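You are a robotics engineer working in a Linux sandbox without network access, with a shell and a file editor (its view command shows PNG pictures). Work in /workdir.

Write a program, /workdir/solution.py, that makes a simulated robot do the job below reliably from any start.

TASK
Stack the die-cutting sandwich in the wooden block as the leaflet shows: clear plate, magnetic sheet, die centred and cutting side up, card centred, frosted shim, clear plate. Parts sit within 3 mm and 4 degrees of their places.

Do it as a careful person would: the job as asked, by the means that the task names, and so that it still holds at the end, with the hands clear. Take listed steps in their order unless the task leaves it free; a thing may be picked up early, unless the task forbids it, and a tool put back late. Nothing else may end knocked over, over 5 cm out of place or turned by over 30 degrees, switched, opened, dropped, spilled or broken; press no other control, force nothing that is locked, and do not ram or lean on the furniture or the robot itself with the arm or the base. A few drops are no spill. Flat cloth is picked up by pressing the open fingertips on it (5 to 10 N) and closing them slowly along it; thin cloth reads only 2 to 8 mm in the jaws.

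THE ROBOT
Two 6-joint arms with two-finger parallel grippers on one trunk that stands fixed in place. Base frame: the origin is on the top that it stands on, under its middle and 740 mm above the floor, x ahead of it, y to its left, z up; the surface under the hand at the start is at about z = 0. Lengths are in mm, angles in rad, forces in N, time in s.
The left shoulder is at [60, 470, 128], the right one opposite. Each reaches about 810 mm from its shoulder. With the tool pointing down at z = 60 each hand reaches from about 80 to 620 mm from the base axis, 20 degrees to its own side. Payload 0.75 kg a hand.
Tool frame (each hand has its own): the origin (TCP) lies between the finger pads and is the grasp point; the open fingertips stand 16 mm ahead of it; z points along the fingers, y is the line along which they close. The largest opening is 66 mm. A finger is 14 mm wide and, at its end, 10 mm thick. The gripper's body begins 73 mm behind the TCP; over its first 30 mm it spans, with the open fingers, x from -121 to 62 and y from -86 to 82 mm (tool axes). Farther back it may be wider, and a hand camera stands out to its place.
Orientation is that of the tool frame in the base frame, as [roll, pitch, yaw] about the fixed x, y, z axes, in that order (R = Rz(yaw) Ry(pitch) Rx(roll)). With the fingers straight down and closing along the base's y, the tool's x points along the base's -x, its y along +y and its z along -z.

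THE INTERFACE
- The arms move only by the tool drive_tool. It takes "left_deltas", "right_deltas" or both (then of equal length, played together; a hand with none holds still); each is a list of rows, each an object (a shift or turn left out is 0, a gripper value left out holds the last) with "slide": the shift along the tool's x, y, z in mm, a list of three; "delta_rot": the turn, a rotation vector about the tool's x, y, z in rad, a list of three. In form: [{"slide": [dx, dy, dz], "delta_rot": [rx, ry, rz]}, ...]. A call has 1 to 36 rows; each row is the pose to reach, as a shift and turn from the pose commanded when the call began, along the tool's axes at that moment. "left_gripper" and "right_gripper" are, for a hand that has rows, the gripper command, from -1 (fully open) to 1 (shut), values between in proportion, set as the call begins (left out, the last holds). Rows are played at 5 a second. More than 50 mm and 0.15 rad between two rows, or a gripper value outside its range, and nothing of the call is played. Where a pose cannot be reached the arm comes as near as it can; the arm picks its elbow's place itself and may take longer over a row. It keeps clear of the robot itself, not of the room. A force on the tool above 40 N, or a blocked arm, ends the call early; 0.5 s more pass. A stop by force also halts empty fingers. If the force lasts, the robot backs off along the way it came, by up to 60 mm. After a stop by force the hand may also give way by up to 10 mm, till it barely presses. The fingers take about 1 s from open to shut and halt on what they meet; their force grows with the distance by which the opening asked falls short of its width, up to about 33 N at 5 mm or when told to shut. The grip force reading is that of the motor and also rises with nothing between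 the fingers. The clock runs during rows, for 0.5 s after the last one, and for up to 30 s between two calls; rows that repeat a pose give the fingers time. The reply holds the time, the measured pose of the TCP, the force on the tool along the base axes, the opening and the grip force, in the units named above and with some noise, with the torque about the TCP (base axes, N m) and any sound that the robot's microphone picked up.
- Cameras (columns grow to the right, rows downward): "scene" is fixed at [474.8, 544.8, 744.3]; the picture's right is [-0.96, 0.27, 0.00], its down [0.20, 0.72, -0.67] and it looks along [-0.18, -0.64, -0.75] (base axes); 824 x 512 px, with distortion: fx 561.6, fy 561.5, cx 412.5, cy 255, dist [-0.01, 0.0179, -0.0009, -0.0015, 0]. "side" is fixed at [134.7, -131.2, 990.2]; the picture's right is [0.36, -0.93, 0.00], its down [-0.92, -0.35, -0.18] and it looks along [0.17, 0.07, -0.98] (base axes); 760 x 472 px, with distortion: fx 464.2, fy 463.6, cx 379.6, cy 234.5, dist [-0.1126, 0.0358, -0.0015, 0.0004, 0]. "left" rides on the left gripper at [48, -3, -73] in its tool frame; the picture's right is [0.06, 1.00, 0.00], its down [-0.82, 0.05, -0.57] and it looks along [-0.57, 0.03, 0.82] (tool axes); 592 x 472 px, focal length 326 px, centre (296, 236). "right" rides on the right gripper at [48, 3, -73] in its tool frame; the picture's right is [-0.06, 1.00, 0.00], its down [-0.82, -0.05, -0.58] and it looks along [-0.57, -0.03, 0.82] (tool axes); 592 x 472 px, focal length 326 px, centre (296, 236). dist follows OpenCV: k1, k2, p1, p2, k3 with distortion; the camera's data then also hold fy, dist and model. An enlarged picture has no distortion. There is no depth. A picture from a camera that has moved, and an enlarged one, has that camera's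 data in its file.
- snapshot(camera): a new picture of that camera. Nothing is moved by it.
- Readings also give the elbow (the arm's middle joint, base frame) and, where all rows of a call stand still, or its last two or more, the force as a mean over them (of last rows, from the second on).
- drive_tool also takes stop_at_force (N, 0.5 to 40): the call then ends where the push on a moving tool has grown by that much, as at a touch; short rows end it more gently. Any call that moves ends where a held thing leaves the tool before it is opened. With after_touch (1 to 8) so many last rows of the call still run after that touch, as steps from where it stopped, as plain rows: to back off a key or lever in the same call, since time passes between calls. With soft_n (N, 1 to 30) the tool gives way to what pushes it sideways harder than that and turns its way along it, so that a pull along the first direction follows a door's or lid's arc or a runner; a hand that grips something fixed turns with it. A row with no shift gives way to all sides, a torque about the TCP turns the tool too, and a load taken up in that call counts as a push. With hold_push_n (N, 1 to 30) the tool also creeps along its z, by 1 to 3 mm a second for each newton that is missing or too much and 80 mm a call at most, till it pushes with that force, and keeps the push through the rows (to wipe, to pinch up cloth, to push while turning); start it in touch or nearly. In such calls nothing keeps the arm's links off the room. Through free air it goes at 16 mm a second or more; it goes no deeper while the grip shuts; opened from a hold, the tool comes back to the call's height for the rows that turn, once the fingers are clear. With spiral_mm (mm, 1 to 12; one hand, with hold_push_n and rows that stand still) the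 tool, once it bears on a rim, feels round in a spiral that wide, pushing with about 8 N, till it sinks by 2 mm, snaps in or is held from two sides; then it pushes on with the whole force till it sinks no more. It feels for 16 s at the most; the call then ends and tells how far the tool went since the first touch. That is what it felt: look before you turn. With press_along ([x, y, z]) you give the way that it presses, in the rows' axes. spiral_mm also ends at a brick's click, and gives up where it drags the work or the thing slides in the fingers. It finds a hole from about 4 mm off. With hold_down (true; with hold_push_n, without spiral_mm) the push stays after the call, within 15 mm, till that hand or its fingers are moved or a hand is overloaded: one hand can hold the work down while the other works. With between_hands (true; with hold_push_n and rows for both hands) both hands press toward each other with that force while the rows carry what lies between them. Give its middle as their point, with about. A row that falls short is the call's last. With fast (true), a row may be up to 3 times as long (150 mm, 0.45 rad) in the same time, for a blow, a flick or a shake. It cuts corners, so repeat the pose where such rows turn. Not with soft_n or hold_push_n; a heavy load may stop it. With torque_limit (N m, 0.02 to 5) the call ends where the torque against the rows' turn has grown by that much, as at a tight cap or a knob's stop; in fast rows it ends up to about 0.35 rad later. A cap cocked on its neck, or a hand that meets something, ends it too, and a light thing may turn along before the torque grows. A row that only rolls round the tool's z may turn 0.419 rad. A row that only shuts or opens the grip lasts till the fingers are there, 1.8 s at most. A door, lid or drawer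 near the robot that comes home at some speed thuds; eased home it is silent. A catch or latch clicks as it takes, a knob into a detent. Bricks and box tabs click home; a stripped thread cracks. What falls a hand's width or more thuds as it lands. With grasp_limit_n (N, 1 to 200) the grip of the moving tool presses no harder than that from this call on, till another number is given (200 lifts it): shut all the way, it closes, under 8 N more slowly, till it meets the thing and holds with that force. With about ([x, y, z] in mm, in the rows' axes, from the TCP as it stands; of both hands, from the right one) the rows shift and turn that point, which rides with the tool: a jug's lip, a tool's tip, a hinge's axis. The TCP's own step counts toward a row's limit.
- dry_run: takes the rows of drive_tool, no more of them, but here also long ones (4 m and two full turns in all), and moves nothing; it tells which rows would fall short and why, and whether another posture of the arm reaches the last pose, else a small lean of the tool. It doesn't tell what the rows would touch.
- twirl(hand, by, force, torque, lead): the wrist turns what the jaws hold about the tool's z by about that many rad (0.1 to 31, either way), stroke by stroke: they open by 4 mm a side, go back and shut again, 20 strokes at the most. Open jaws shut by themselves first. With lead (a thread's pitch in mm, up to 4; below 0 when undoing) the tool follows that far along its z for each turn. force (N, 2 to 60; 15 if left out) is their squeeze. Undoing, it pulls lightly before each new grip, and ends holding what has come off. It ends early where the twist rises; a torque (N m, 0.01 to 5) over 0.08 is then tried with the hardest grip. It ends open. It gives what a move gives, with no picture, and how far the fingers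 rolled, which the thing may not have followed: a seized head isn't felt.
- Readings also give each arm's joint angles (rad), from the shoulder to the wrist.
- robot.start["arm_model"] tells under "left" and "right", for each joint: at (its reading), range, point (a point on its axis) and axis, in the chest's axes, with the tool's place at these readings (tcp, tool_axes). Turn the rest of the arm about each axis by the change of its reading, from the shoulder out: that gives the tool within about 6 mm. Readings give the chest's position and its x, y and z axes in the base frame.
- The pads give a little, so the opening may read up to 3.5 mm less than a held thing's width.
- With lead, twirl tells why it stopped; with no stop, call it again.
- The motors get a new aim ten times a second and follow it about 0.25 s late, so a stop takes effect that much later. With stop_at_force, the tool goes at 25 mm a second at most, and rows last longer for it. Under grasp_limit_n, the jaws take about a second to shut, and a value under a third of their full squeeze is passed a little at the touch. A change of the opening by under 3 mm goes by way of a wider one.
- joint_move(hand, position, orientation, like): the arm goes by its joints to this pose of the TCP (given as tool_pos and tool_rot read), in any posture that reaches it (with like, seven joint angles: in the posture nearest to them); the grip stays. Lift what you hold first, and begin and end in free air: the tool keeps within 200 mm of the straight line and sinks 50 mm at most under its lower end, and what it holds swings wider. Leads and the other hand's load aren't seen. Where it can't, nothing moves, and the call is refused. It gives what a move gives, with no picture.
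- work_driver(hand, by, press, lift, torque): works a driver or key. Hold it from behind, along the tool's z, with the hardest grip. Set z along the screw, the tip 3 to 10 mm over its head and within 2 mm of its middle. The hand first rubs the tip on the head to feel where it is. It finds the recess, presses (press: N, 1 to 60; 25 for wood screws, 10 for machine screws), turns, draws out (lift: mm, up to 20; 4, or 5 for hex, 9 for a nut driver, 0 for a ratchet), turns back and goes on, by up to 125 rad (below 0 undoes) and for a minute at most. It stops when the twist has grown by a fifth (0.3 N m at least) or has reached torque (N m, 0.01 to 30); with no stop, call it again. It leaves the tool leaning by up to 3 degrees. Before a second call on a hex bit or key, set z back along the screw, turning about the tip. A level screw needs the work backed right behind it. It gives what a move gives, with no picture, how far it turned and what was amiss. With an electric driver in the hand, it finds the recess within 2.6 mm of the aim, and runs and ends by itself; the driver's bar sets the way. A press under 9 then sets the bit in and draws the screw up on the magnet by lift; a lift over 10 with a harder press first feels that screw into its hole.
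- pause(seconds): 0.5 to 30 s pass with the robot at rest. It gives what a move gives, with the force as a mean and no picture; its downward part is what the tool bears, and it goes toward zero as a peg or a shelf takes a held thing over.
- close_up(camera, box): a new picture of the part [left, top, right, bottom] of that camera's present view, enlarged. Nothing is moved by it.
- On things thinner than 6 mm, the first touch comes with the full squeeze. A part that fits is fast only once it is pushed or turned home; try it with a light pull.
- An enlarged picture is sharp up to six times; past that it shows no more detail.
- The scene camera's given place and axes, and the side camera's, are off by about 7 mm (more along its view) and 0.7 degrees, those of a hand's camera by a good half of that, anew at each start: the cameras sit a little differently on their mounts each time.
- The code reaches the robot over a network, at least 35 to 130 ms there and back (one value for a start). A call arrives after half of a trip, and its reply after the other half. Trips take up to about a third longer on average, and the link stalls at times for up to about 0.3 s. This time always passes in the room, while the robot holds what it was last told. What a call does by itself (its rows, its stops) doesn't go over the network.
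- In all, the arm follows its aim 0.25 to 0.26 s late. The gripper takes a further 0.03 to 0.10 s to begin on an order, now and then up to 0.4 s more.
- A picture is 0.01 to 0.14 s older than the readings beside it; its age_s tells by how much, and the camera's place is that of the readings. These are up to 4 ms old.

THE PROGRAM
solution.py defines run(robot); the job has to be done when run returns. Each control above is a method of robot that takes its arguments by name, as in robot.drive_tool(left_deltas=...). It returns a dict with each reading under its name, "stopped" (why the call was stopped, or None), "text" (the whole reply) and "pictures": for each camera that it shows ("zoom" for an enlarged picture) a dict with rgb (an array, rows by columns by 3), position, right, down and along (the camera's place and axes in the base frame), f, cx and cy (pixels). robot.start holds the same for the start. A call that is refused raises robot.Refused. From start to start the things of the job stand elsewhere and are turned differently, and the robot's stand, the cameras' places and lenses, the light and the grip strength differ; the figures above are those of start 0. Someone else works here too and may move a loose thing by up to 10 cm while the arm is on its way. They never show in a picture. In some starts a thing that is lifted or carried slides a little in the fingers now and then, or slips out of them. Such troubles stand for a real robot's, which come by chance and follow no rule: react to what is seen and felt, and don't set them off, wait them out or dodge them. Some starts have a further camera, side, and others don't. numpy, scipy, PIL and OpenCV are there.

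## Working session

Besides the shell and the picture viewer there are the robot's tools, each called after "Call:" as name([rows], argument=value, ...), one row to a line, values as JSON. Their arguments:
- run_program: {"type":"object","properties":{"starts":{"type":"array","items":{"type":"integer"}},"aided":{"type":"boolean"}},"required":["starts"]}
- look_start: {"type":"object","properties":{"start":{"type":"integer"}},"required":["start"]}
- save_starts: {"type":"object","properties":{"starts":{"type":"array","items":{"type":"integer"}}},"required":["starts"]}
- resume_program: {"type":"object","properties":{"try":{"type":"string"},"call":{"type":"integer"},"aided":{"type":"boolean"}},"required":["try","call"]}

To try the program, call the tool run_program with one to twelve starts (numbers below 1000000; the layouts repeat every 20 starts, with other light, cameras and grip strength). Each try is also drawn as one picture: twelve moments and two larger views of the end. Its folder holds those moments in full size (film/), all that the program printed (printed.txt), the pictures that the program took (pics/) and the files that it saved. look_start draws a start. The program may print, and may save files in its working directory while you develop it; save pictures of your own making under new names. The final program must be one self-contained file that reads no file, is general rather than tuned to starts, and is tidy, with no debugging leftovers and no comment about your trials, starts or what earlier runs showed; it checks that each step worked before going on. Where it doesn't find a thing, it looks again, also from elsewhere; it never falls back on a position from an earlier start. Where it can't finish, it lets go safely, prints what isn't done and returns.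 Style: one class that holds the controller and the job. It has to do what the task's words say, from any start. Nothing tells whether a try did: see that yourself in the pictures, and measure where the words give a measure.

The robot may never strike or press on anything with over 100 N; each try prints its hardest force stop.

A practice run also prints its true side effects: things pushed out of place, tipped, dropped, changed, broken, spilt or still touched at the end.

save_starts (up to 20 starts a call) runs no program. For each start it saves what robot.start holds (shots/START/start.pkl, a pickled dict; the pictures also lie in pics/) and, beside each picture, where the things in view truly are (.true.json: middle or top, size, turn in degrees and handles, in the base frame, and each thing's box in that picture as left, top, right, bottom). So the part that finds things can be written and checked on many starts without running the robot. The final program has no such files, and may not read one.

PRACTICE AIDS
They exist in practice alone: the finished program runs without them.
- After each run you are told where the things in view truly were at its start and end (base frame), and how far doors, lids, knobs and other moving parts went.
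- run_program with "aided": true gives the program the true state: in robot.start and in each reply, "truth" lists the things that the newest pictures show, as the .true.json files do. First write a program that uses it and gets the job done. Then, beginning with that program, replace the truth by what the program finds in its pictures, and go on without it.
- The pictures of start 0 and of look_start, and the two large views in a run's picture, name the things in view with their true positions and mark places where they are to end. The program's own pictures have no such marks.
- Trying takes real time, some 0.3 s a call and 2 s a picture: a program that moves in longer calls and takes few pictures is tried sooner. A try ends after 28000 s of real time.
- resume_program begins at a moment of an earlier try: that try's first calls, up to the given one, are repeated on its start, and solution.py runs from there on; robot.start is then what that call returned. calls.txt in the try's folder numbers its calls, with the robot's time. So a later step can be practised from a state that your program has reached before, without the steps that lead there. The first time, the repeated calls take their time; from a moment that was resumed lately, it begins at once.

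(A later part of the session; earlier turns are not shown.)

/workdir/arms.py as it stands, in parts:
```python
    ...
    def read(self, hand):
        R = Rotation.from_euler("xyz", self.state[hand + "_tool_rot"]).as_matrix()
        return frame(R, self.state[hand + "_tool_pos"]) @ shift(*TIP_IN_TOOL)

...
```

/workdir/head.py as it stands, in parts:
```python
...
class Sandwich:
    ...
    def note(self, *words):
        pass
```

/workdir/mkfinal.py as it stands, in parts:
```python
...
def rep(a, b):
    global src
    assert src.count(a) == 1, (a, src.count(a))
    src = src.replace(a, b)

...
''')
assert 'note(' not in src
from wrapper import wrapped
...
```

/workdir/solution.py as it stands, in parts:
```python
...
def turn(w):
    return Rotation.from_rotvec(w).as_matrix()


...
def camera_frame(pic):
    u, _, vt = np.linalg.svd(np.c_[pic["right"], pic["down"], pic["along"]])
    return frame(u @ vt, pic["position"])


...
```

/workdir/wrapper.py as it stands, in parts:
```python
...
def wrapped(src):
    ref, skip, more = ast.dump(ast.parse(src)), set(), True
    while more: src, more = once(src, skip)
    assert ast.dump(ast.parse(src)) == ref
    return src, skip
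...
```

```bash
cd /workdir; python - <<'EOF'
import difflib
from wrapper import wrapped
a=''.join(open(f).read() for f in ('geo.py','vis.py','head.py','arms.py','tail.py'))
b,_=wrapped(a)
print('\n'.join(l[1:] for l in difflib.unified_diff(a.split('\n'), b.split('\n'), n=0, lineterm='') if l[0]=='+' and 'note' not in l))
EOF
grep -n "^def \|^class \|^    # " solution.py | awk -F'[ (]' '{printf "%s%s ", $1, $2}'; cp solution.py final_v1.py
```

```text
++ 
    gx, gy, xx, yy, xy = (cv2.sepFilter2D(grey, -1, a, b)
                          for a, b in ((g1, g0), (g0, g1), (g2, g0), (g0, g2), (g1, g1)))
    rays = np.c_[(u + 0.5 + crest * nx - pic["cx"]) / pic["f"], (v + 0.5 + crest * ny - pic["cy"]) / pic["f"],
                 np.ones(len(u))]
    arm, lobe = (np.abs(places) * np.exp(1j * np.abs(wrap(np.angle(places) - np.pi / 2, np.pi / count)))
                 for count in (3, 9))
        return np.concatenate([pattern - A @ np.linalg.solve(A.T @ A + 0.5 * np.eye(3), A.T @ pattern)
                               for A in patches])
        return tuple(np.clip(np.rint((places[..., i] - grid[0, 0, 0, i]) / pitch).astype(int), 0, grid.shape[i] - 1)
                     for i, pitch in enumerate((3, 3, 8)))
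               for x in np.linspace(-4.9 - 0.364 * up, 4.9 + 0.2 * up, 3)
               for y in np.linspace(0, opening / 2 + 1.9 + 0.437 * up, 4)]
        rows = [{"slide": T[:3, 3].tolist(), "delta_rot": Rotation.from_matrix(T[:3, :3]).as_rotvec().tolist()}
                for T in steps]
                              for name, pose in self.poses.items()])
            self.travel(self.hand, self.viewpoint(name, place, earlier),
                        **({} if self.held else self.jaws(self.hand, FULL_GAP)))
        twins = [other for other in STACK
                 if other != name and SIZE[kind_of(other)][:2] == size and ("plate" in name or not stacked)]
            options += [self.fitted(pics, name, rest, (3, 3, 0, 0, 0, 0.03))
                        for rest in rests if near(rest, free, 1, 4, 0.3 if kind == "die" else 0.1)]
                                round(float(s), 2)) for p, s in options[1:]])
            cost += sum(17 * np.arccos(min(1, -tip[2, 2])) ** 2 + 0.26 * (1 + self.outward(hand, tip) @ tip[:3, 0]) ** 2
                        for tip in tips)
            options += [(cost + 8 * (opening < 12), hand, grip, opening, tips)
                        for opening in (12, 7) if abs(roll) < 0.38]
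                      np.degrees(yaw_of(best[2])), best[3], best[4])
                  self.gap(self.hand))
        pose, share = fit(pics, guide, self.poses[guide], (reach, reach, 0, 0, 0, reach / 150),
                          self.solids(guide, opaque=True), either_side=True)
25:defturn 29:defframe 35:defshift 39:deflevel 43:definverse 47:defcarry 51:defyaw_of 55:defwrap 59:defunit 63:deftwist 68:defnudged 72:deframp 76:defcamera_frame 81:defpixels 86:defsample 91:defmat_colour 97:defmat_mask 103:defgrid_marks 128:defcamera_on_grid 185:deffinger_edges 196:defcamera_on_hand 248:defboxes 258:defrisers 264:defcrossing 272:defheights 281:defresting 292:defoutline 313:defin_sight 328:deftones 338:deflikeness 353:defband_passed 358:defdie_pattern 370:defdie_patch 376:defdie_near 388:deffit_die 406:defedge_strength 431:deffit 496:defflattened 504:defis_green 508:defmat_pose 520:defgrid_repeat 528:defsearch 563:defedge_tables 574:defhunt 633:defhunt_die 647:defrim_shows 670:defkind_of 674:defoffset 680:defnear 685:defgrip_on 690:defhand_points 698:classSandwich: 717: 886: 976: 1166: 1425: 1505:defrun 
```

```bash
cd /workdir; python - <<'EOF'
s=open('mkfinal.py').read()
s=s.replace("assert 'note(' not in src","""for before, title in (('def turn(w)', 'Poses'), ('def camera_frame(', "Where a hand's camera is"), ('SIZE = {', 'The shapes of the things'),
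                      ('def in_sight(', 'Finding things in pictures'), ('STACK = (', 'The controller and the job')):
    rep('\\n' + before, '\\n# ' + title + '\\n\\n' + before)
assert 'note(' not in src""")
open('mkfinal.py','w').write(s)
EOF
python mkfinal.py; cp solution.py final_v1.py; sed -n 1,32p solution.py; tail -32 solution.py
```

```text
1517 lines
"""Stack the die-cutting sandwich in the wooden block: plate, magnetic sheet, die, card, shim, plate.

Poses are 4 x 4 matrices in mm. The job is done in the frame of the cutting mat, whose printed grid tells a hand's
camera where it truly is. A thing's frame lies in the middle of its underside, with x along its length. A hand's
tip frame has the tool's axes and lies between the ends of the fingers.
"""
import functools
import itertools

import cv2
import numpy as np
from scipy.optimize import linprog
from scipy.signal import fftconvolve
from scipy.spatial.transform import Rotation

HANDS = ("left", "right")
JOINTS = [0, 1, 3, 4, 5, 6]
DOWN = np.diag([-1.0, 1.0, -1.0])
TIP_IN_TOOL = (3.0, 0.0, 16.0)
FULL_GAP = 66.0
MAT_COLOUR = np.array([70, 125, 92])
FINGER_OUTLINE = np.array([[10.9, 15.0, -30], [4.9, 1.9, 0], [4.9, -0.15, 0], [-4.9, -0.15, 0], [-23.1, 5.0, -50]])


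# Poses

def turn(w):
    return Rotation.from_rotvec(w).as_matrix()


def frame(R=np.eye(3), p=(0, 0, 0)):
    T = np.eye(4)
            self.just_seen.add(self.unsure.pop())
        else:
            self.advance()

    def attempt(self, action, *arguments):
        """Do something; a failure is noted and uses up patience, most of all a thing that wasn't found."""
        self.patience -= 1
        try:
            action(*arguments)
        except (LookupError, RuntimeError, ValueError, self.robot.Refused) as trouble:
            print(f"A step failed: {trouble}")
            self.patience -= 60 if isinstance(trouble, LookupError) else 6
            self.shaken = True

    def undone(self):
        """The parts that aren't known to lie in their places."""
        return [name for name in STACK if not self.homes or name in self.unsure or not self.seated(name)]

    def run(self):
        while self.undone() and self.patience > 0:
            self.attempt(self.step)
        for action in (self.recover, self.lay_aside, self.set_down):
            if self.held:
                self.attempt(action)
        for hand in HANDS:
            self.attempt(self.park, hand)
        if self.undone():
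            print("Not done, as they aren't known to lie in their places:", ", ".join(self.undone()))


def run(robot):
    Sandwich(robot).run()
```

Call:
run_program(starts=[600,601,602,603,604,605])

```text
start 600: the program ran to its end; ended at 566 s after 360 calls; force stops 0; side effects: none; picture: runs/052_start600/film.png
truly, at the start (base frame, mm): lay-up block middle [299.0, -50.0, 31.0], turned -13.0 degrees; narrow cutting plate middle [288.0, 178.0, 19.0], turned -89.0 degrees; narrow magnetic sheet middle [424.0, -240.0, 18.0], turned -89.0 degrees; snowflake die middle [440.0, 30.0, 18.0], turned -89.0 degrees; card panel middle [441.0, -75.0, 18.0], turned -89.0 degrees; narrow frosted shim middle [418.0, 180.0, 18.0], turned -89.0 degrees; narrow cutting plate middle [294.0, -242.0, 19.0], turned -89.0 degrees; green project board middle [366.0, -31.0, 9.0], turned -89.0 degrees; sandwich leaflet middle [638.0, -42.0, 133.0], turned -89.0 degrees
truly, at the end (base frame, mm): lay-up block middle [298.0, -52.0, 31.0], turned -13.0 degrees; narrow cutting plate middle [298.0, -52.0, 45.0], turned -13.0 degrees; narrow magnetic sheet middle [298.0, -53.0, 39.0], turned 167.0 degrees; snowflake die middle [298.0, -53.0, 40.0], turned 167.0 degrees; card panel middle [298.0, -52.0, 42.0], turned 167.0 degrees; narrow frosted shim middle [299.0, -53.0, 43.0], turned -13.0 degrees; narrow cutting plate middle [298.0, -53.0, 37.0], turned 167.0 degrees
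A step failed: the right arm was stopped: stopped in row 9 (right hand): the held thing left the tool; the commanded pose is now the measured one

start 601: the program ran to its end; ended at 486 s after 289 calls; force stops 0; side effects: none; picture: runs/052_start601/film.png
truly, at the start (base frame, mm): lay-up block middle [166.0, 103.0, 31.0], turned -26.0 degrees; narrow cutting plate middle [186.0, 295.0, 19.0], turned -95.0 degrees; narrow magnetic sheet middle [278.0, -135.0, 18.0], turned -95.0 degrees; snowflake die middle [322.0, 132.0, 18.0], turned -95.0 degrees; card panel middle [312.0, 27.0, 18.0], turned -95.0 degrees; narrow frosted shim middle [315.0, 283.0, 18.0], turned -95.0 degrees; narrow cutting plate middle [148.0, -124.0, 19.0], turned -95.0 degrees; green project board middle [242.0, 79.0, 9.0], turned -95.0 degrees; sandwich leaflet middle [539.0, 180.0, 133.0], turned -91.0 degrees
truly, at the end (base frame, mm): lay-up block middle [166.0, 102.0, 31.0], turned -26.0 degrees; narrow cutting plate middle [166.0, 102.0, 45.0], turned -26.0 degrees; narrow magnetic sheet middle [165.0, 103.0, 39.0], turned -26.0 degrees; snowflake die middle [166.0, 104.0, 40.0], turned 154.0 degrees; card panel middle [166.0, 102.0, 42.0], turned -25.0 degrees; narrow frosted shim middle [167.0, 102.0, 43.0], turned -26.0 degrees; narrow cutting plate middle [166.0, 103.0, 37.0], turned -26.0 degrees

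start 602: the program ran to its end; ended at 420 s after 239 calls; force stops 0; side effects: none; picture: runs/052_start602/film.png
truly, at the start (base frame, mm): lay-up block middle [181.0, -30.0, 31.0], turned 87.0 degrees; narrow cutting plate middle [140.0, 190.0, 19.0], turned -89.0 degrees; narrow magnetic sheet middle [274.0, -229.0, 18.0], turned -89.0 degrees; snowflake die middle [292.0, 41.0, 18.0], turned -89.0 degrees; card panel middle [293.0, -64.0, 18.0], turned -89.0 degrees; narrow frosted shim middle [270.0, 191.0, 18.0], turned -89.0 degrees; narrow cutting plate middle [144.0, -230.0, 19.0], turned -89.0 degrees
truly, at the end (base frame, mm): lay-up block middle [125.0, -27.0, 31.0], turned 88.0 degrees; narrow cutting plate middle [125.0, -27.0, 45.0], turned -92.0 degrees; narrow magnetic sheet middle [125.0, -28.0, 39.0], turned -92.0 degrees; snowflake die middle [126.0, -26.0, 40.0], turned -92.0 degrees; card panel middle [126.0, -27.0, 42.0], turned -92.0 degrees; narrow frosted shim middle [126.0, -27.0, 43.0], turned -91.0 degrees; narrow cutting plate middle [126.0, -28.0, 37.0], turned -92.0 degrees

start 603: the program ran to its end; ended at 486 s after 281 calls; force stops 0; side effects: none; picture: runs/052_start603/film.png
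truly, at the start (base frame, mm): lay-up block middle [175.0, 16.0, 31.0], turned 93.0 degrees; narrow cutting plate middle [174.0, 250.0, 19.0], turned -88.0 degrees; narrow magnetic sheet middle [320.0, -165.0, 18.0], turned -88.0 degrees; snowflake die middle [330.0, 106.0, 18.0], turned -88.0 degrees; card panel middle [334.0, 1.0, 18.0], turned -88.0 degrees; narrow frosted shim middle [304.0, 255.0, 18.0], turned -88.0 degrees; narrow cutting plate middle [191.0, -170.0, 19.0], turned -88.0 degrees; green project board middle [257.0, 43.0, 9.0], turned -88.0 degrees; sandwich leaflet middle [537.0, 70.0, 133.0], turned -90.0 degrees
truly, at the end (base frame, mm): lay-up block middle [175.0, 14.0, 31.0], turned 93.0 degrees; narrow cutting plate middle [174.0, 14.0, 45.0], turned -87.0 degrees; narrow magnetic sheet middle [174.0, 13.0, 39.0], turned -87.0 degrees; snowflake die middle [175.0, 14.0, 40.0], turned -87.0 degrees; card panel middle [175.0, 14.0, 42.0], turned -87.0 degrees; narrow frosted shim middle [175.0, 15.0, 43.0], turned -87.0 degrees; narrow cutting plate middle [175.0, 13.0, 37.0], turned -87.0 degrees
A step failed: the left arm was stopped: stopped in row 9 (left hand): the held thing left the tool; the commanded pose is now the measured one

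start 604: the program ran to its end; ended at 410 s after 228 calls; force stops 0; side effects: none; picture: runs/052_start604/film.png
truly, at the start (base frame, mm): lay-up block middle [262.0, 98.0, 29.0], turned -19.0 degrees; narrow cutting plate middle [286.0, 271.0, 19.0], turned -92.0 degrees; narrow magnetic sheet middle [404.0, -152.0, 18.0], turned -92.0 degrees; snowflake die middle [432.0, 117.0, 18.0], turned -92.0 degrees; card panel middle [429.0, 12.0, 18.0], turned -92.0 degrees; narrow frosted shim middle [416.0, 267.0, 18.0], turned -92.0 degrees; narrow cutting plate middle [275.0, -149.0, 19.0], turned -92.0 degrees; green project board middle [355.0, 59.0, 9.0], turned -92.0 degrees; sandwich leaflet middle [641.0, 72.0, 133.0], turned -92.0 degrees
truly, at the end (base frame, mm): lay-up block middle [261.0, 98.0, 29.0], turned -19.0 degrees; narrow cutting plate middle [261.0, 98.0, 44.0], turned -19.0 degrees; narrow magnetic sheet middle [261.0, 98.0, 38.0], turned -19.0 degrees; snowflake die middle [260.0, 99.0, 39.0], turned 162.0 degrees; card panel middle [260.0, 97.0, 41.0], turned -19.0 degrees; narrow frosted shim middle [260.0, 98.0, 42.0], turned -20.0 degrees; narrow cutting plate middle [260.0, 98.0, 35.0], turned -19.0 degrees

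start 605: the program ran to its end; ended at 455 s after 270 calls; force stops 0; side effects: none; picture: runs/052_start605/film.png
truly, at the start (base frame, mm): lay-up block middle [202.0, 20.0, 31.0], turned -174.0 degrees; narrow cutting plate middle [197.0, 284.0, 19.0], turned -91.0 degrees; narrow magnetic sheet middle [322.0, -137.0, 18.0], turned -91.0 degrees; snowflake die middle [345.0, 132.0, 18.0], turned -91.0 degrees; card panel middle [344.0, 27.0, 18.0], turned -91.0 degrees; narrow frosted shim middle [327.0, 283.0, 18.0], turned -91.0 degrees; narrow cutting plate middle [192.0, -136.0, 19.0], turned -91.0 degrees; green project board middle [269.0, 73.0, 9.0], turned -91.0 degrees; sandwich leaflet middle [537.0, 70.0, 133.0], turned -90.0 degrees
truly, at the end (base frame, mm): lay-up block middle [201.0, 19.0, 31.0], turned -174.0 degrees; narrow cutting plate middle [201.0, 19.0, 45.0], turned 6.0 degrees; narrow magnetic sheet middle [202.0, 19.0, 39.0], turned -174.0 degrees; snowflake die middle [203.0, 19.0, 40.0], turned -173.0 degrees; card panel middle [201.0, 19.0, 42.0], turned 7.0 degrees; narrow frosted shim middle [201.0, 19.0, 43.0], turned 6.0 degrees; narrow cutting plate middle [201.0, 19.0, 37.0], turned -174.0 degrees
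```

View /workdir/runs/052_start600/film.png

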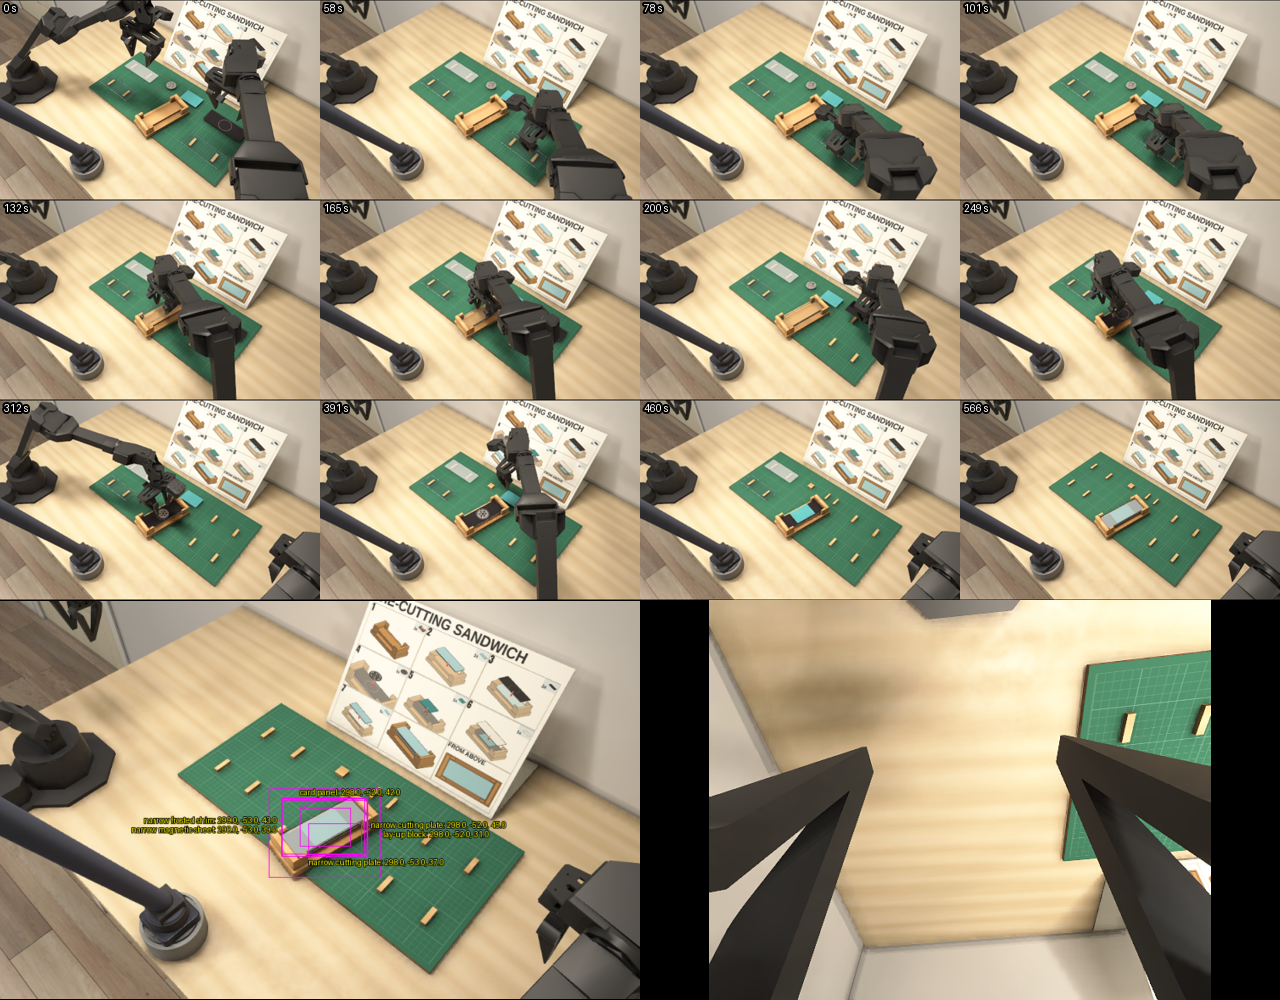

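View /workdir/runs/052_start602/film.png

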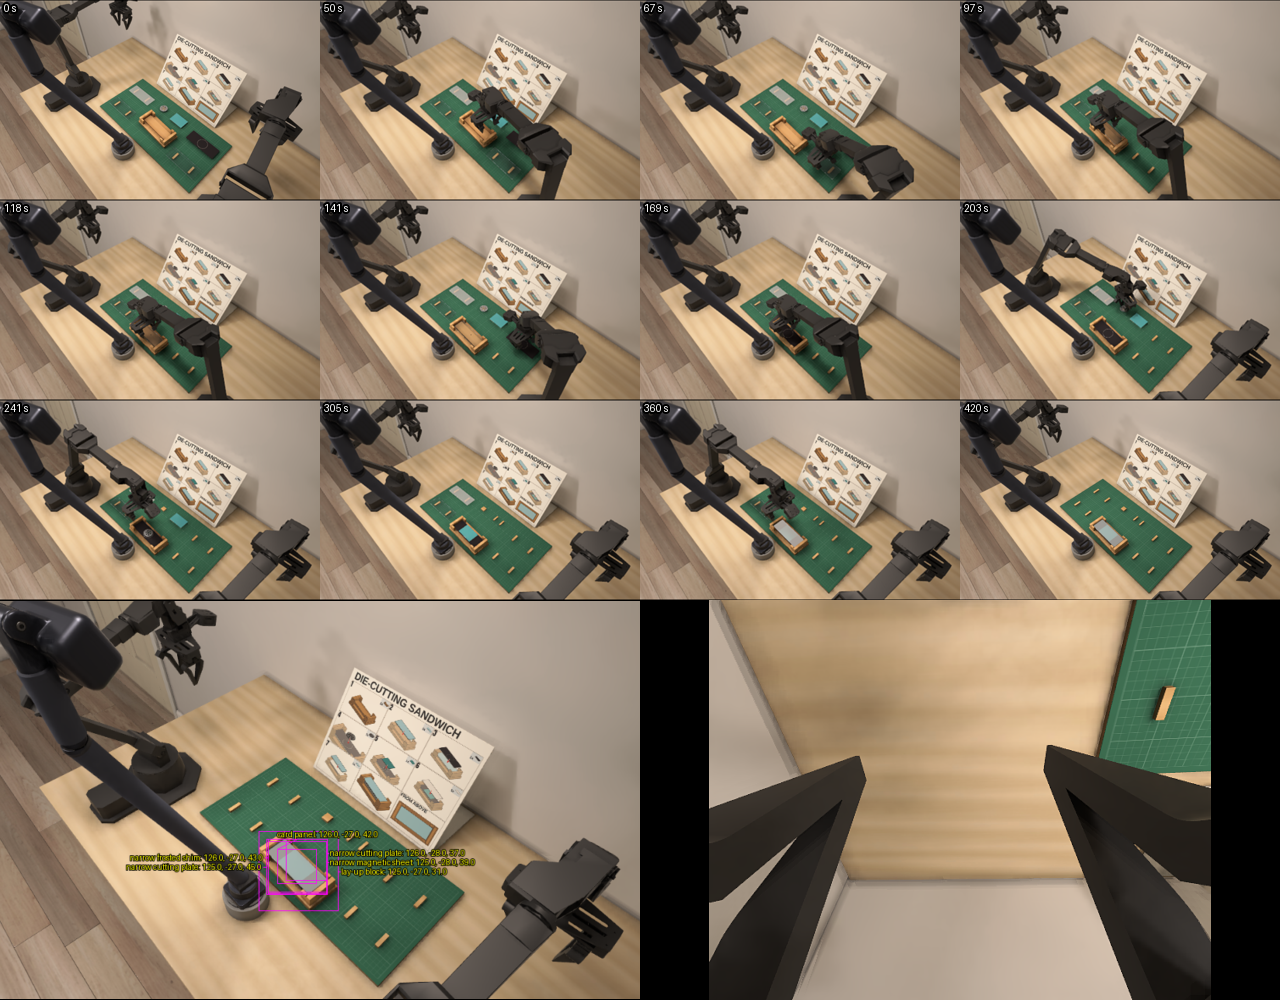

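```bash
cd /workdir; ls runs/052_start600 runs/052_start600/film; tail -3 runs/052_start600/calls.txt | cut -c1-200; df -h /workdir | tail -1
```

```text
runs/052_start600:
calls.txt
film
film.png
pics
printed.txt
solution.py

runs/052_start600/film:
00_0s.png
01_58s.png
02_78s.png
03_101s.png
04_132s.png
05_165s.png
06_200s.png
07_249s.png
08_312s.png
09_391s.png
10_460s.png
11_566s.png
358 558.5 s close_up
359 561.0 s drive_tool
360 566.0 s drive_tool
/dev/vda        252G   11G   71G  13% /
```

Call:
run_program(starts=[606,607,608,609,610,611,612,613,614,615])

```text
start 606: the program ran to its end; ended at 334 s after 217 calls; force stops 0; side effects: none; picture: runs/053_start606/film.png
truly, at the start (base frame, mm): lay-up block middle [221.0, 56.0, 31.0], turned 78.0 degrees; narrow cutting plate middle [195.0, 280.0, 19.0], turned -90.0 degrees; narrow magnetic sheet middle [325.0, -140.0, 18.0], turned -90.0 degrees; snowflake die middle [345.0, 130.0, 18.0], turned -90.0 degrees; card panel middle [345.0, 25.0, 18.0], turned -90.0 degrees; narrow frosted shim middle [325.0, 280.0, 18.0], turned -90.0 degrees; narrow cutting plate middle [195.0, -140.0, 19.0], turned -90.0 degrees; sandwich leaflet middle [537.0, 70.0, 133.0], turned -90.0 degrees; green project board middle [270.0, 70.0, 9.0], turned -90.0 degrees
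truly, at the end (base frame, mm): lay-up block middle [221.0, 56.0, 31.0], turned 78.0 degrees; narrow cutting plate middle [221.0, 56.0, 45.0], turned -102.0 degrees; narrow magnetic sheet middle [222.0, 56.0, 39.0], turned -102.0 degrees; snowflake die middle [221.0, 55.0, 40.0], turned -103.0 degrees; card panel middle [222.0, 54.0, 42.0], turned -100.0 degrees; narrow frosted shim middle [221.0, 57.0, 43.0], turned -102.0 degrees; narrow cutting plate middle [221.0, 56.0, 37.0], turned -103.0 degrees

start 607: the program ran to its end; ended at 455 s after 312 calls; force stops 0; side effects: none; picture: runs/053_start607/film.png
truly, at the start (base frame, mm): lay-up block middle [221.0, 19.0, 31.0], turned -99.0 degrees; narrow cutting plate middle [182.0, 209.0, 19.0], turned -90.0 degrees; narrow magnetic sheet middle [315.0, -210.0, 18.0], turned -90.0 degrees; snowflake die middle [333.0, 60.0, 18.0], turned -90.0 degrees; card panel middle [334.0, -45.0, 18.0], turned -90.0 degrees; narrow frosted shim middle [312.0, 210.0, 18.0], turned -90.0 degrees; narrow cutting plate middle [185.0, -211.0, 19.0], turned -90.0 degrees; green project board middle [259.0, 0.0, 9.0], turned -90.0 degrees; sandwich leaflet middle [535.0, 11.0, 133.0], turned -87.0 degrees
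truly, at the end (base frame, mm): lay-up block middle [220.0, 18.0, 31.0], turned -99.0 degrees; narrow cutting plate middle [221.0, 18.0, 45.0], turned -99.0 degrees; narrow magnetic sheet middle [220.0, 18.0, 39.0], turned -99.0 degrees; snowflake die middle [221.0, 20.0, 40.0], turned -99.0 degrees; card panel middle [219.0, 17.0, 42.0], turned -99.0 degrees; narrow frosted shim middle [221.0, 18.0, 43.0], turned -99.0 degrees; narrow cutting plate middle [221.0, 19.0, 37.0], turned -98.0 degrees

start 608: the program ran to its end; ended at 639 s after 280 calls; force stops 0; side effects: none; picture: runs/053_start608/film.png
truly, at the start (base frame, mm): lay-up block middle [200.0, 84.0, 31.0], turned 58.0 degrees; narrow cutting plate middle [195.0, 280.0, 19.0], turned -90.0 degrees; narrow magnetic sheet middle [325.0, -140.0, 18.0], turned -90.0 degrees; snowflake die middle [345.0, 130.0, 18.0], turned -90.0 degrees; card panel middle [345.0, 25.0, 18.0], turned -90.0 degrees; narrow frosted shim middle [325.0, 280.0, 18.0], turned -90.0 degrees; narrow cutting plate middle [195.0, -140.0, 19.0], turned -90.0 degrees; green project board middle [270.0, 70.0, 9.0], turned -90.0 degrees; sandwich leaflet middle [542.0, 142.0, 133.0], turned -88.0 degrees
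truly, at the end (base frame, mm): lay-up block middle [201.0, 84.0, 31.0], turned 57.0 degrees; narrow cutting plate middle [195.0, 280.0, 19.0], turned -90.0 degrees; narrow magnetic sheet middle [158.0, 139.0, 23.0], turned -124.0 degrees; snowflake die middle [40.0, 187.0, 1.0], turned -81.0 degrees; card panel middle [345.0, 25.0, 18.0], turned -90.0 degrees; narrow frosted shim middle [325.0, 280.0, 18.0], turned -90.0 degrees; narrow cutting plate middle [202.0, 84.0, 37.0], turned -123.0 degrees
A step failed: the die isn't to be found
A step failed: the die isn't to be found
A step failed: the die isn't to be found
A step failed: the die isn't to be found
Not done, as they aren't known to lie in their places: die, card, shim, upper plate

start 609: the program ran to its end; ended at 357 s after 226 calls; force stops 0; side effects: none; picture: runs/053_start609/film.png
truly, at the start (base frame, mm): lay-up block middle [201.0, 49.0, 31.0], turned 171.0 degrees; narrow cutting plate middle [195.0, 280.0, 19.0], turned -90.0 degrees; narrow magnetic sheet middle [325.0, -140.0, 18.0], turned -90.0 degrees; snowflake die middle [345.0, 130.0, 18.0], turned -90.0 degrees; card panel middle [345.0, 25.0, 18.0], turned -90.0 degrees; narrow frosted shim middle [325.0, 280.0, 18.0], turned -90.0 degrees; narrow cutting plate middle [195.0, -140.0, 19.0], turned -90.0 degrees; green project board middle [270.0, 70.0, 9.0], turned -90.0 degrees; sandwich leaflet middle [538.0, 56.0, 133.0], turned -89.0 degrees
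truly, at the end (base frame, mm): lay-up block middle [201.0, 49.0, 31.0], turned 171.0 degrees; narrow cutting plate middle [201.0, 49.0, 45.0], turned -9.0 degrees; narrow magnetic sheet middle [200.0, 48.0, 39.0], turned 171.0 degrees; card panel middle [202.0, 50.0, 42.0], turned -10.0 degrees; narrow frosted shim middle [201.0, 49.0, 43.0], turned -9.0 degrees; narrow cutting plate middle [200.0, 49.0, 37.0], turned 171.0 degrees
A step failed: the left arm was stopped: stopped in row 18 (left hand): the held thing left the tool; the commanded pose is now the measured one

start 610: the program ran to its end; ended at 353 s after 238 calls; force stops 0; side effects: none; picture: runs/053_start610/film.png
truly, at the start (base frame, mm): lay-up block middle [225.0, 70.0, 31.0], turned -90.0 degrees; narrow cutting plate middle [195.0, 280.0, 19.0], turned -90.0 degrees; narrow magnetic sheet middle [325.0, -140.0, 18.0], turned -90.0 degrees; snowflake die middle [345.0, 130.0, 18.0], turned -90.0 degrees; card panel middle [345.0, 25.0, 18.0], turned -90.0 degrees; narrow frosted shim middle [325.0, 280.0, 18.0], turned -90.0 degrees; narrow cutting plate middle [195.0, -140.0, 19.0], turned -90.0 degrees; green project board middle [270.0, 70.0, 9.0], turned -90.0 degrees; sandwich leaflet middle [544.0, 53.0, 133.0], turned -89.0 degrees
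truly, at the end (base frame, mm): lay-up block middle [225.0, 69.0, 31.0], turned -90.0 degrees; narrow cutting plate middle [224.0, 70.0, 45.0], turned -90.0 degrees; narrow magnetic sheet middle [225.0, 69.0, 39.0], turned -90.0 degrees; snowflake die middle [224.0, 71.0, 40.0], turned -90.0 degrees; card panel middle [225.0, 69.0, 42.0], turned -90.0 degrees; narrow frosted shim middle [225.0, 70.0, 43.0], turned -90.0 degrees; narrow cutting plate middle [225.0, 69.0, 37.0], turned -90.0 degrees

start 611: the program ran to its end; ended at 364 s after 242 calls; force stops 0; side effects: none; picture: runs/053_start611/film.png
truly, at the start (base frame, mm): lay-up block middle [221.0, 73.0, 31.0], turned -92.0 degrees; narrow cutting plate middle [197.0, 284.0, 19.0], turned -92.0 degrees; narrow magnetic sheet middle [315.0, -140.0, 18.0], turned -92.0 degrees; snowflake die middle [343.0, 129.0, 18.0], turned -92.0 degrees; card panel middle [340.0, 24.0, 18.0], turned -92.0 degrees; narrow frosted shim middle [327.0, 280.0, 18.0], turned -92.0 degrees; narrow cutting plate middle [185.0, -136.0, 19.0], turned -92.0 degrees; green project board middle [266.0, 72.0, 9.0], turned -92.0 degrees; sandwich leaflet middle [541.0, 61.0, 133.0], turned -90.0 degrees
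truly, at the end (base frame, mm): lay-up block middle [221.0, 73.0, 31.0], turned -92.0 degrees; narrow cutting plate middle [220.0, 73.0, 45.0], turned -92.0 degrees; narrow magnetic sheet middle [221.0, 72.0, 39.0], turned -92.0 degrees; snowflake die middle [219.0, 73.0, 40.0], turned -91.0 degrees; card panel middle [221.0, 74.0, 42.0], turned -92.0 degrees; narrow frosted shim middle [221.0, 73.0, 43.0], turned -91.0 degrees; narrow cutting plate middle [221.0, 74.0, 37.0], turned -92.0 degrees

start 612: the program ran to its end; ended at 386 s after 267 calls; force stops 0; side effects: none; picture: runs/053_start612/film.png
truly, at the start (base frame, mm): lay-up block middle [220.0, 66.0, 31.0], turned -92.0 degrees; narrow cutting plate middle [197.0, 277.0, 19.0], turned -92.0 degrees; narrow magnetic sheet middle [314.0, -147.0, 18.0], turned -92.0 degrees; snowflake die middle [342.0, 123.0, 18.0], turned -92.0 degrees; card panel middle [339.0, 18.0, 18.0], turned -92.0 degrees; narrow frosted shim middle [326.0, 273.0, 18.0], turned -92.0 degrees; narrow cutting plate middle [184.0, -143.0, 19.0], turned -92.0 degrees; green project board middle [265.0, 65.0, 9.0], turned -92.0 degrees; sandwich leaflet middle [537.0, 70.0, 133.0], turned -90.0 degrees
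truly, at the end (base frame, mm): lay-up block middle [220.0, 66.0, 31.0], turned -92.0 degrees; narrow cutting plate middle [221.0, 65.0, 45.0], turned -91.0 degrees; narrow magnetic sheet middle [221.0, 66.0, 39.0], turned -92.0 degrees; snowflake die middle [220.0, 67.0, 40.0], turned -91.0 degrees; card panel middle [220.0, 67.0, 42.0], turned -91.0 degrees; narrow frosted shim middle [220.0, 65.0, 43.0], turned -92.0 degrees; narrow cutting plate middle [221.0, 66.0, 37.0], turned -92.0 degrees

start 613: the program ran to its end; ended at 462 s after 313 calls; force stops 0; side effects: none; picture: runs/053_start613/film.png
truly, at the start (base frame, mm): lay-up block middle [263.0, 64.0, 31.0], turned 134.0 degrees; narrow cutting plate middle [282.0, 255.0, 19.0], turned -96.0 degrees; narrow magnetic sheet middle [368.0, -176.0, 18.0], turned -96.0 degrees; snowflake die middle [415.0, 90.0, 18.0], turned -96.0 degrees; card panel middle [405.0, -14.0, 18.0], turned -96.0 degrees; narrow frosted shim middle [411.0, 242.0, 18.0], turned -96.0 degrees; narrow cutting plate middle [238.0, -163.0, 19.0], turned -96.0 degrees; green project board middle [335.0, 38.0, 9.0], turned -96.0 degrees; sandwich leaflet middle [634.0, 21.0, 133.0], turned -89.0 degrees
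truly, at the end (base frame, mm): lay-up block middle [263.0, 62.0, 31.0], turned 134.0 degrees; narrow cutting plate middle [263.0, 62.0, 45.0], turned -46.0 degrees; narrow magnetic sheet middle [264.0, 62.0, 39.0], turned -46.0 degrees; snowflake die middle [263.0, 64.0, 40.0], turned 134.0 degrees; card panel middle [263.0, 63.0, 42.0], turned -46.0 degrees; narrow frosted shim middle [263.0, 62.0, 43.0], turned -45.0 degrees; narrow cutting plate middle [263.0, 62.0, 37.0], turned -46.0 degrees

start 614: the program ran to its end; ended at 427 s after 287 calls; force stops 0; side effects: none; picture: runs/053_start614/film.png
truly, at the start (base frame, mm): lay-up block middle [274.0, 5.0, 31.0], turned -90.0 degrees; narrow cutting plate middle [245.0, 215.0, 19.0], turned -90.0 degrees; narrow magnetic sheet middle [373.0, -206.0, 18.0], turned -90.0 degrees; snowflake die middle [394.0, 64.0, 18.0], turned -90.0 degrees; card panel middle [394.0, -41.0, 18.0], turned -90.0 degrees; narrow frosted shim middle [375.0, 214.0, 18.0], turned -90.0 degrees; narrow cutting plate middle [243.0, -205.0, 19.0], turned -90.0 degrees; green project board middle [319.0, 4.0, 9.0], turned -90.0 degrees; sandwich leaflet middle [595.0, -21.0, 133.0], turned -90.0 degrees
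truly, at the end (base frame, mm): lay-up block middle [273.0, 3.0, 31.0], turned -90.0 degrees; narrow cutting plate middle [273.0, 4.0, 45.0], turned -90.0 degrees; narrow magnetic sheet middle [273.0, 3.0, 39.0], turned -90.0 degrees; snowflake die middle [273.0, 4.0, 40.0], turned -90.0 degrees; card panel middle [274.0, 2.0, 42.0], turned -90.0 degrees; narrow frosted shim middle [273.0, 3.0, 43.0], turned -91.0 degrees; narrow cutting plate middle [272.0, 3.0, 37.0], turned -90.0 degrees

start 615: the program ran to its end; ended at 414 s after 275 calls; force stops 0; side effects: none; picture: runs/053_start615/film.png
truly, at the start (base frame, mm): lay-up block middle [224.0, 64.0, 31.0], turned -90.0 degrees; narrow cutting plate middle [196.0, 274.0, 19.0], turned -90.0 degrees; narrow magnetic sheet middle [323.0, -147.0, 18.0], turned -90.0 degrees; snowflake die middle [345.0, 123.0, 18.0], turned -90.0 degrees; card panel middle [344.0, 18.0, 18.0], turned -90.0 degrees; narrow frosted shim middle [326.0, 273.0, 18.0], turned -90.0 degrees; narrow cutting plate middle [193.0, -146.0, 19.0], turned -90.0 degrees; green project board middle [269.0, 64.0, 9.0], turned -90.0 degrees; sandwich leaflet middle [545.0, 59.0, 133.0], turned -91.0 degrees
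truly, at the end (base frame, mm): lay-up block middle [224.0, 63.0, 31.0], turned -91.0 degrees; narrow cutting plate middle [224.0, 63.0, 45.0], turned -91.0 degrees; narrow magnetic sheet middle [224.0, 62.0, 39.0], turned -90.0 degrees; snowflake die middle [223.0, 61.0, 40.0], turned -90.0 degrees; card panel middle [225.0, 63.0, 42.0], turned -90.0 degrees; narrow frosted shim middle [225.0, 63.0, 43.0], turned -90.0 degrees; narrow cutting plate middle [224.0, 62.0, 37.0], turned -91.0 degrees
```

View /workdir/runs/053_start608/film.png

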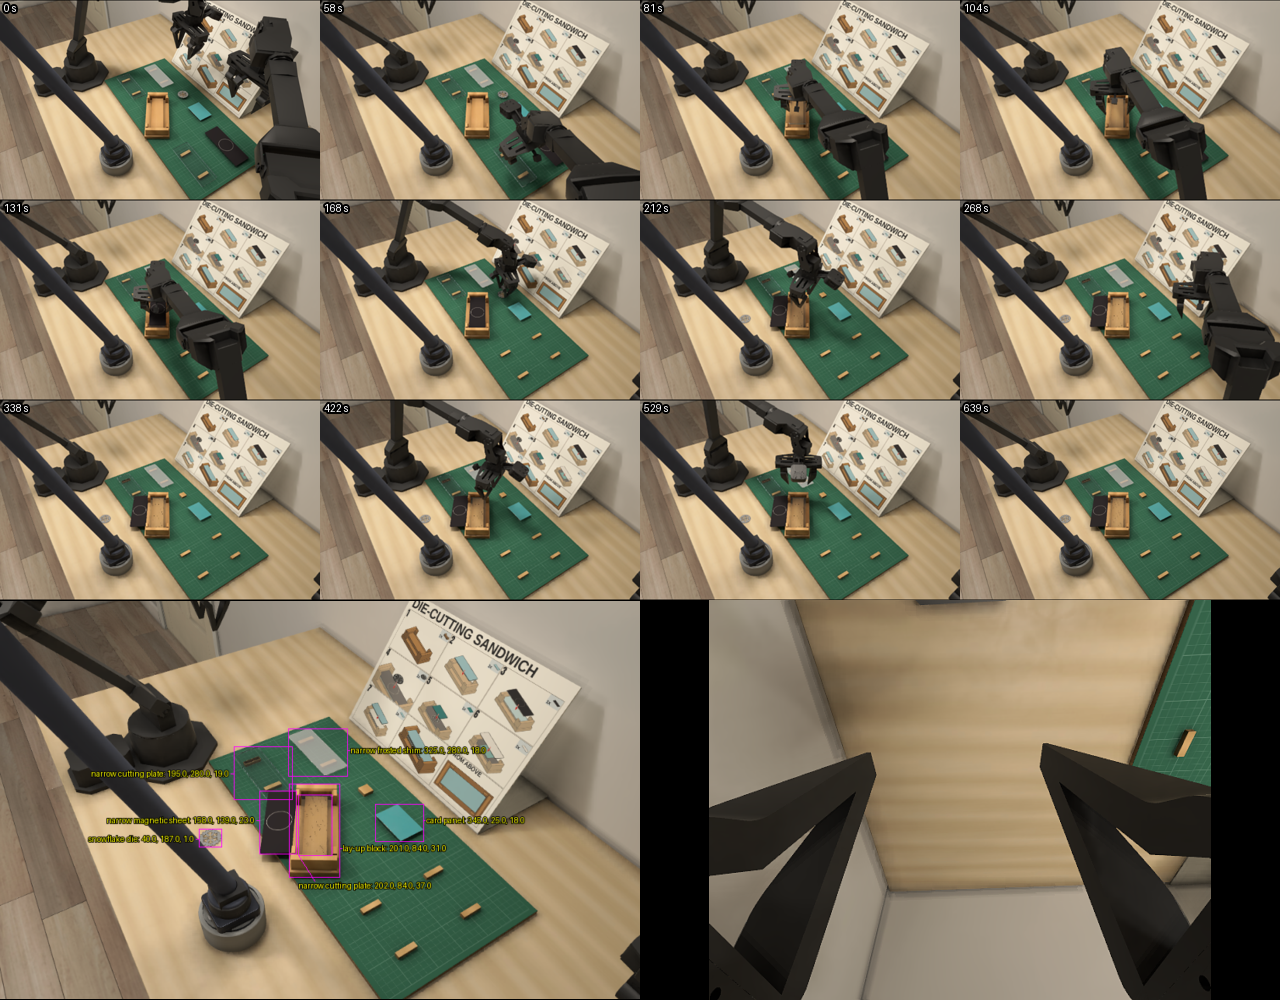

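View /workdir/runs/053_start609/film.png

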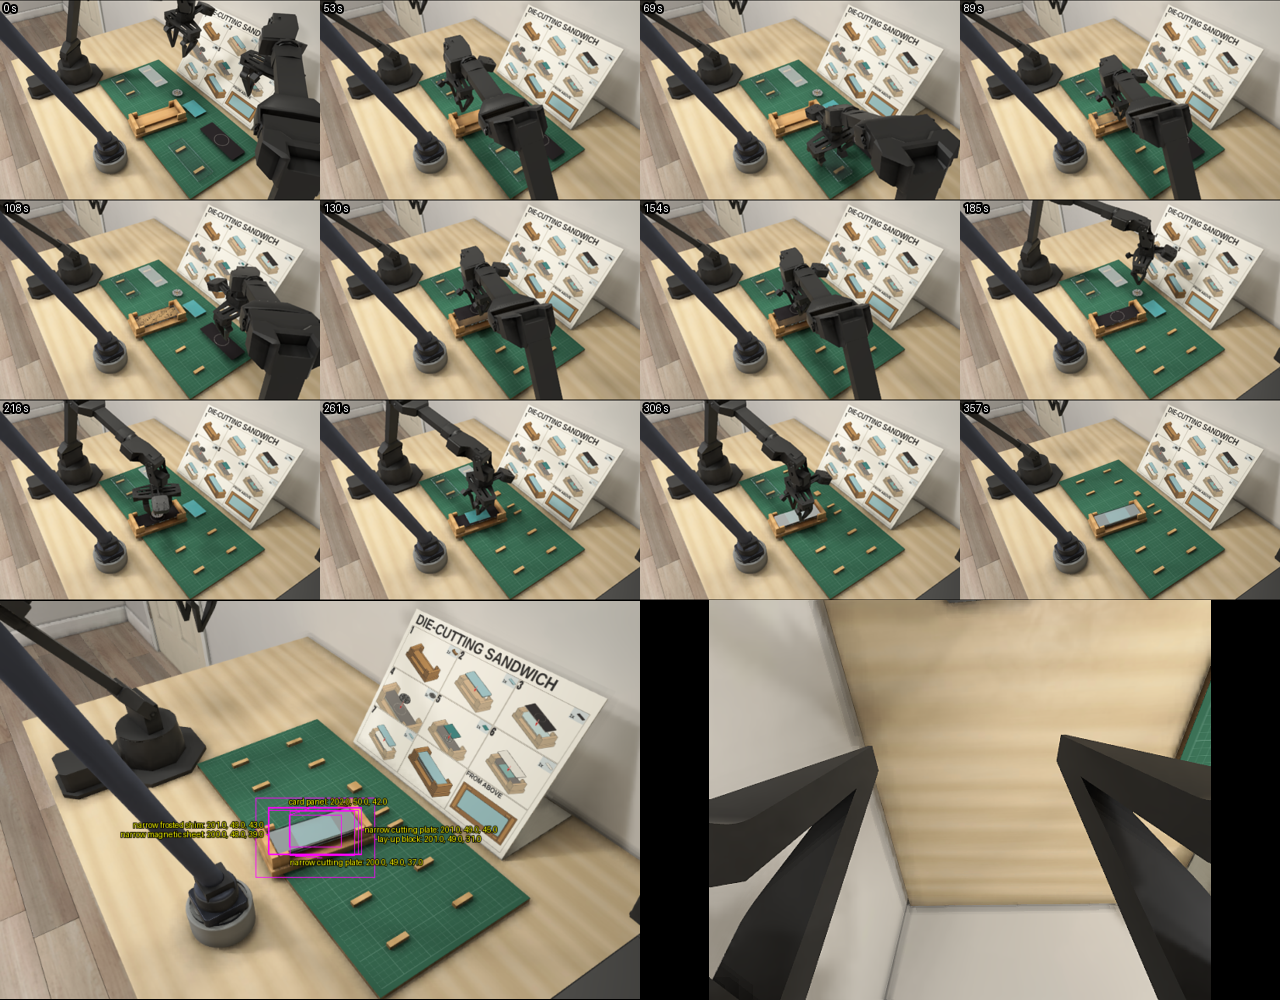

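```bash
cd /workdir; ls runs/053_start608/pics | grep png | tr '\n' ' '; echo; grep -n "snapshot\|close_up" runs/053_start608/calls.txt | awk '{printf "%s@%s ", $1, $2}' | sed 's/[0-9]*://g'; echo;  ls runs/053_start609/pics | grep png | tr '\n' ' '; cat runs/053_start609/printed.txt
```

```text
000_left.png 000_right.png 000_scene.png 000_side.png 001_zoom.png 005_left.png 009_right.png 012_right.png 014_right.png 017_right.png 019_right.png 032_right.png 037_right.png 038_zoom.png 045_right.png 046_zoom.png 061_right.png 063_right.png 066_right.png 068_right.png 080_right.png 084_right.png 085_zoom.png 092_right.png 093_zoom.png 103_right.png 108_left.png 110_left.png 113_left.png 123_left.png 126_left.png 133_left.png 144_left.png 147_left.png 149_left.png 151_left.png 155_right.png 159_left.png 161_left.png 163_left.png 166_left.png 170_right.png 173_right.png 175_right.png 177_right.png 181_left.png 183_left.png 185_left.png 188_left.png 190_left.png 192_left.png 195_left.png 197_left.png 200_right.png 204_left.png 206_left.png 208_left.png 211_left.png 215_right.png 217_right.png 220_right.png 222_right.png 226_left.png 229_left.png 231_left.png 233_left.png 235_left.png 238_left.png 240_left.png 242_left.png 245_right.png 249_left.png 251_left.png 255_right.png 258_right.png 260_right.png 262_right.png 264_right.png 266_right.png 271_left.png 273_left.png 275_left.png 277_left.png 280_left.png 282_left.png 284_left.png 286_left.png 290_right.png 293_left.png 295_left.png 299_right.png 302_right.png 304_right.png 306_right.png 308_right.png 310_right.png 314_left.png 317_left.png 319_left.png 321_left.png 
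1@1.2 4@9.0 7@19.1 9@52.1 11@55.7 13@58.4 15@61.4 25@76.1 29@83.6 30@83.6 36@89.6 37@89.6 49@104.2 51@108.4 53@110.7 55@113.6 65@128.5 68@133.8 69@133.8 75@139.6 76@139.7 85@151.1 89@162.1 91@165.1 93@167.8 102@180.6 105@185.7 111@191.3 121@205.9 123@211.6 125@216.1 127@220.7 130@230.0 133@238.1 135@243.5 137@248.5 139@253.2 143@263.8 145@267.9 147@272.2 149@276.3 152@286.8 154@292.3 156@297.4 158@301.9 160@306.5 162@314.4 164@318.8 166@323.5 169@333.0 172@341.2 174@346.3 176@351.7 178@356.8 182@367.3 184@371.4 186@376.6 188@380.8 192@393.2 194@398.7 196@404.8 198@409.5 200@416.0 202@422.1 204@426.9 206@431.9 209@441.8 212@450.1 214@455.5 218@466.1 220@471.5 222@476.1 224@480.2 226@485.1 228@489.9 232@503.2 234@510.3 236@516.8 238@524.5 240@529.2 242@537.2 244@542.2 246@547.5 249@557.2 252@565.6 254@571.3 258@582.1 260@587.6 262@592.4 264@596.9 266@600.9 268@605.3 272@617.0 274@622.7 276@627.8 278@632.4 
000_left.png 000_right.png 000_scene.png 000_side.png 001_zoom.png 005_left.png 009_right.png 012_right.png 015_right.png 017_right.png 020_right.png 033_right.png 037_right.png 038_zoom.png 044_right.png 045_zoom.png 056_right.png 059_right.png 061_right.png 063_right.png 078_right.png 085_right.png 086_zoom.png 091_right.png 092_zoom.png 101_right.png 103_right.png 104_zoom.png 108_right.png 109_zoom.png 121_right.png 126_left.png 128_left.png 130_left.png 141_left.png 145_left.png 152_left.png 162_left.png 164_left.png 166_left.png 168_left.png 185_left.png 187_left.png 189_left.png 191_left.png 195_left.png 207_left.png 209_left.png 210_zoom.png 212_left.png 213_zoom.png 222_left.png 224_left.png 226_left.png 228_left.png 239_left.png 241_left.png 242_zoom.png 246_left.png 247_zoom.png 255_left.png 256_zoom.png A step failed: the left arm was stopped: stopped in row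 18 (left hand): the held thing left the tool; the commanded pose is now the measured one
```

```bash
cd /workdir; cat > mm.py <<'EOF'
import sys,glob,cv2,numpy as np
run=sys.argv[1]; ims=[]
for k in sys.argv[2:]:
    f=glob.glob(f'runs/{run}/pics/{int(k):03d}_*.png')[0]; im=cv2.resize(cv2.imread(f),(592,472)); cv2.putText(im,k,(5,20),0,0.7,(0,255,255),2); ims.append(im)
while len(ims)%3: ims.append(ims[0]*0)
cv2.imwrite('tmp/j1.png',np.vstack([np.hstack(ims[i:i+3]) for i in range(0,len(ims),3)]))
EOF
python mm.py 053_start608 113 123 126 133 144 147; sed -n 104,124p runs/053_start608/calls.txt | cut -c1-150
```

```text
104 185.7 s drive_tool
105 185.7 s snapshot
106 187.4 s drive_tool
107 188.3 s drive_tool
108 189.3 s drive_tool
109 190.2 s drive_tool
110 191.2 s drive_tool
111 191.3 s snapshot
112 192.9 s drive_tool
113 193.9 s drive_tool
114 194.8 s drive_tool
115 195.8 s drive_tool
116 196.7 s drive_tool
117 198.2 s drive_tool
118 200.0 s drive_tool
119 201.7 s drive_tool
120 205.9 s drive_tool
121 205.9 s snapshot
122 211.5 s drive_tool
123 211.6 s snapshot
124 216.1 s drive_tool
```

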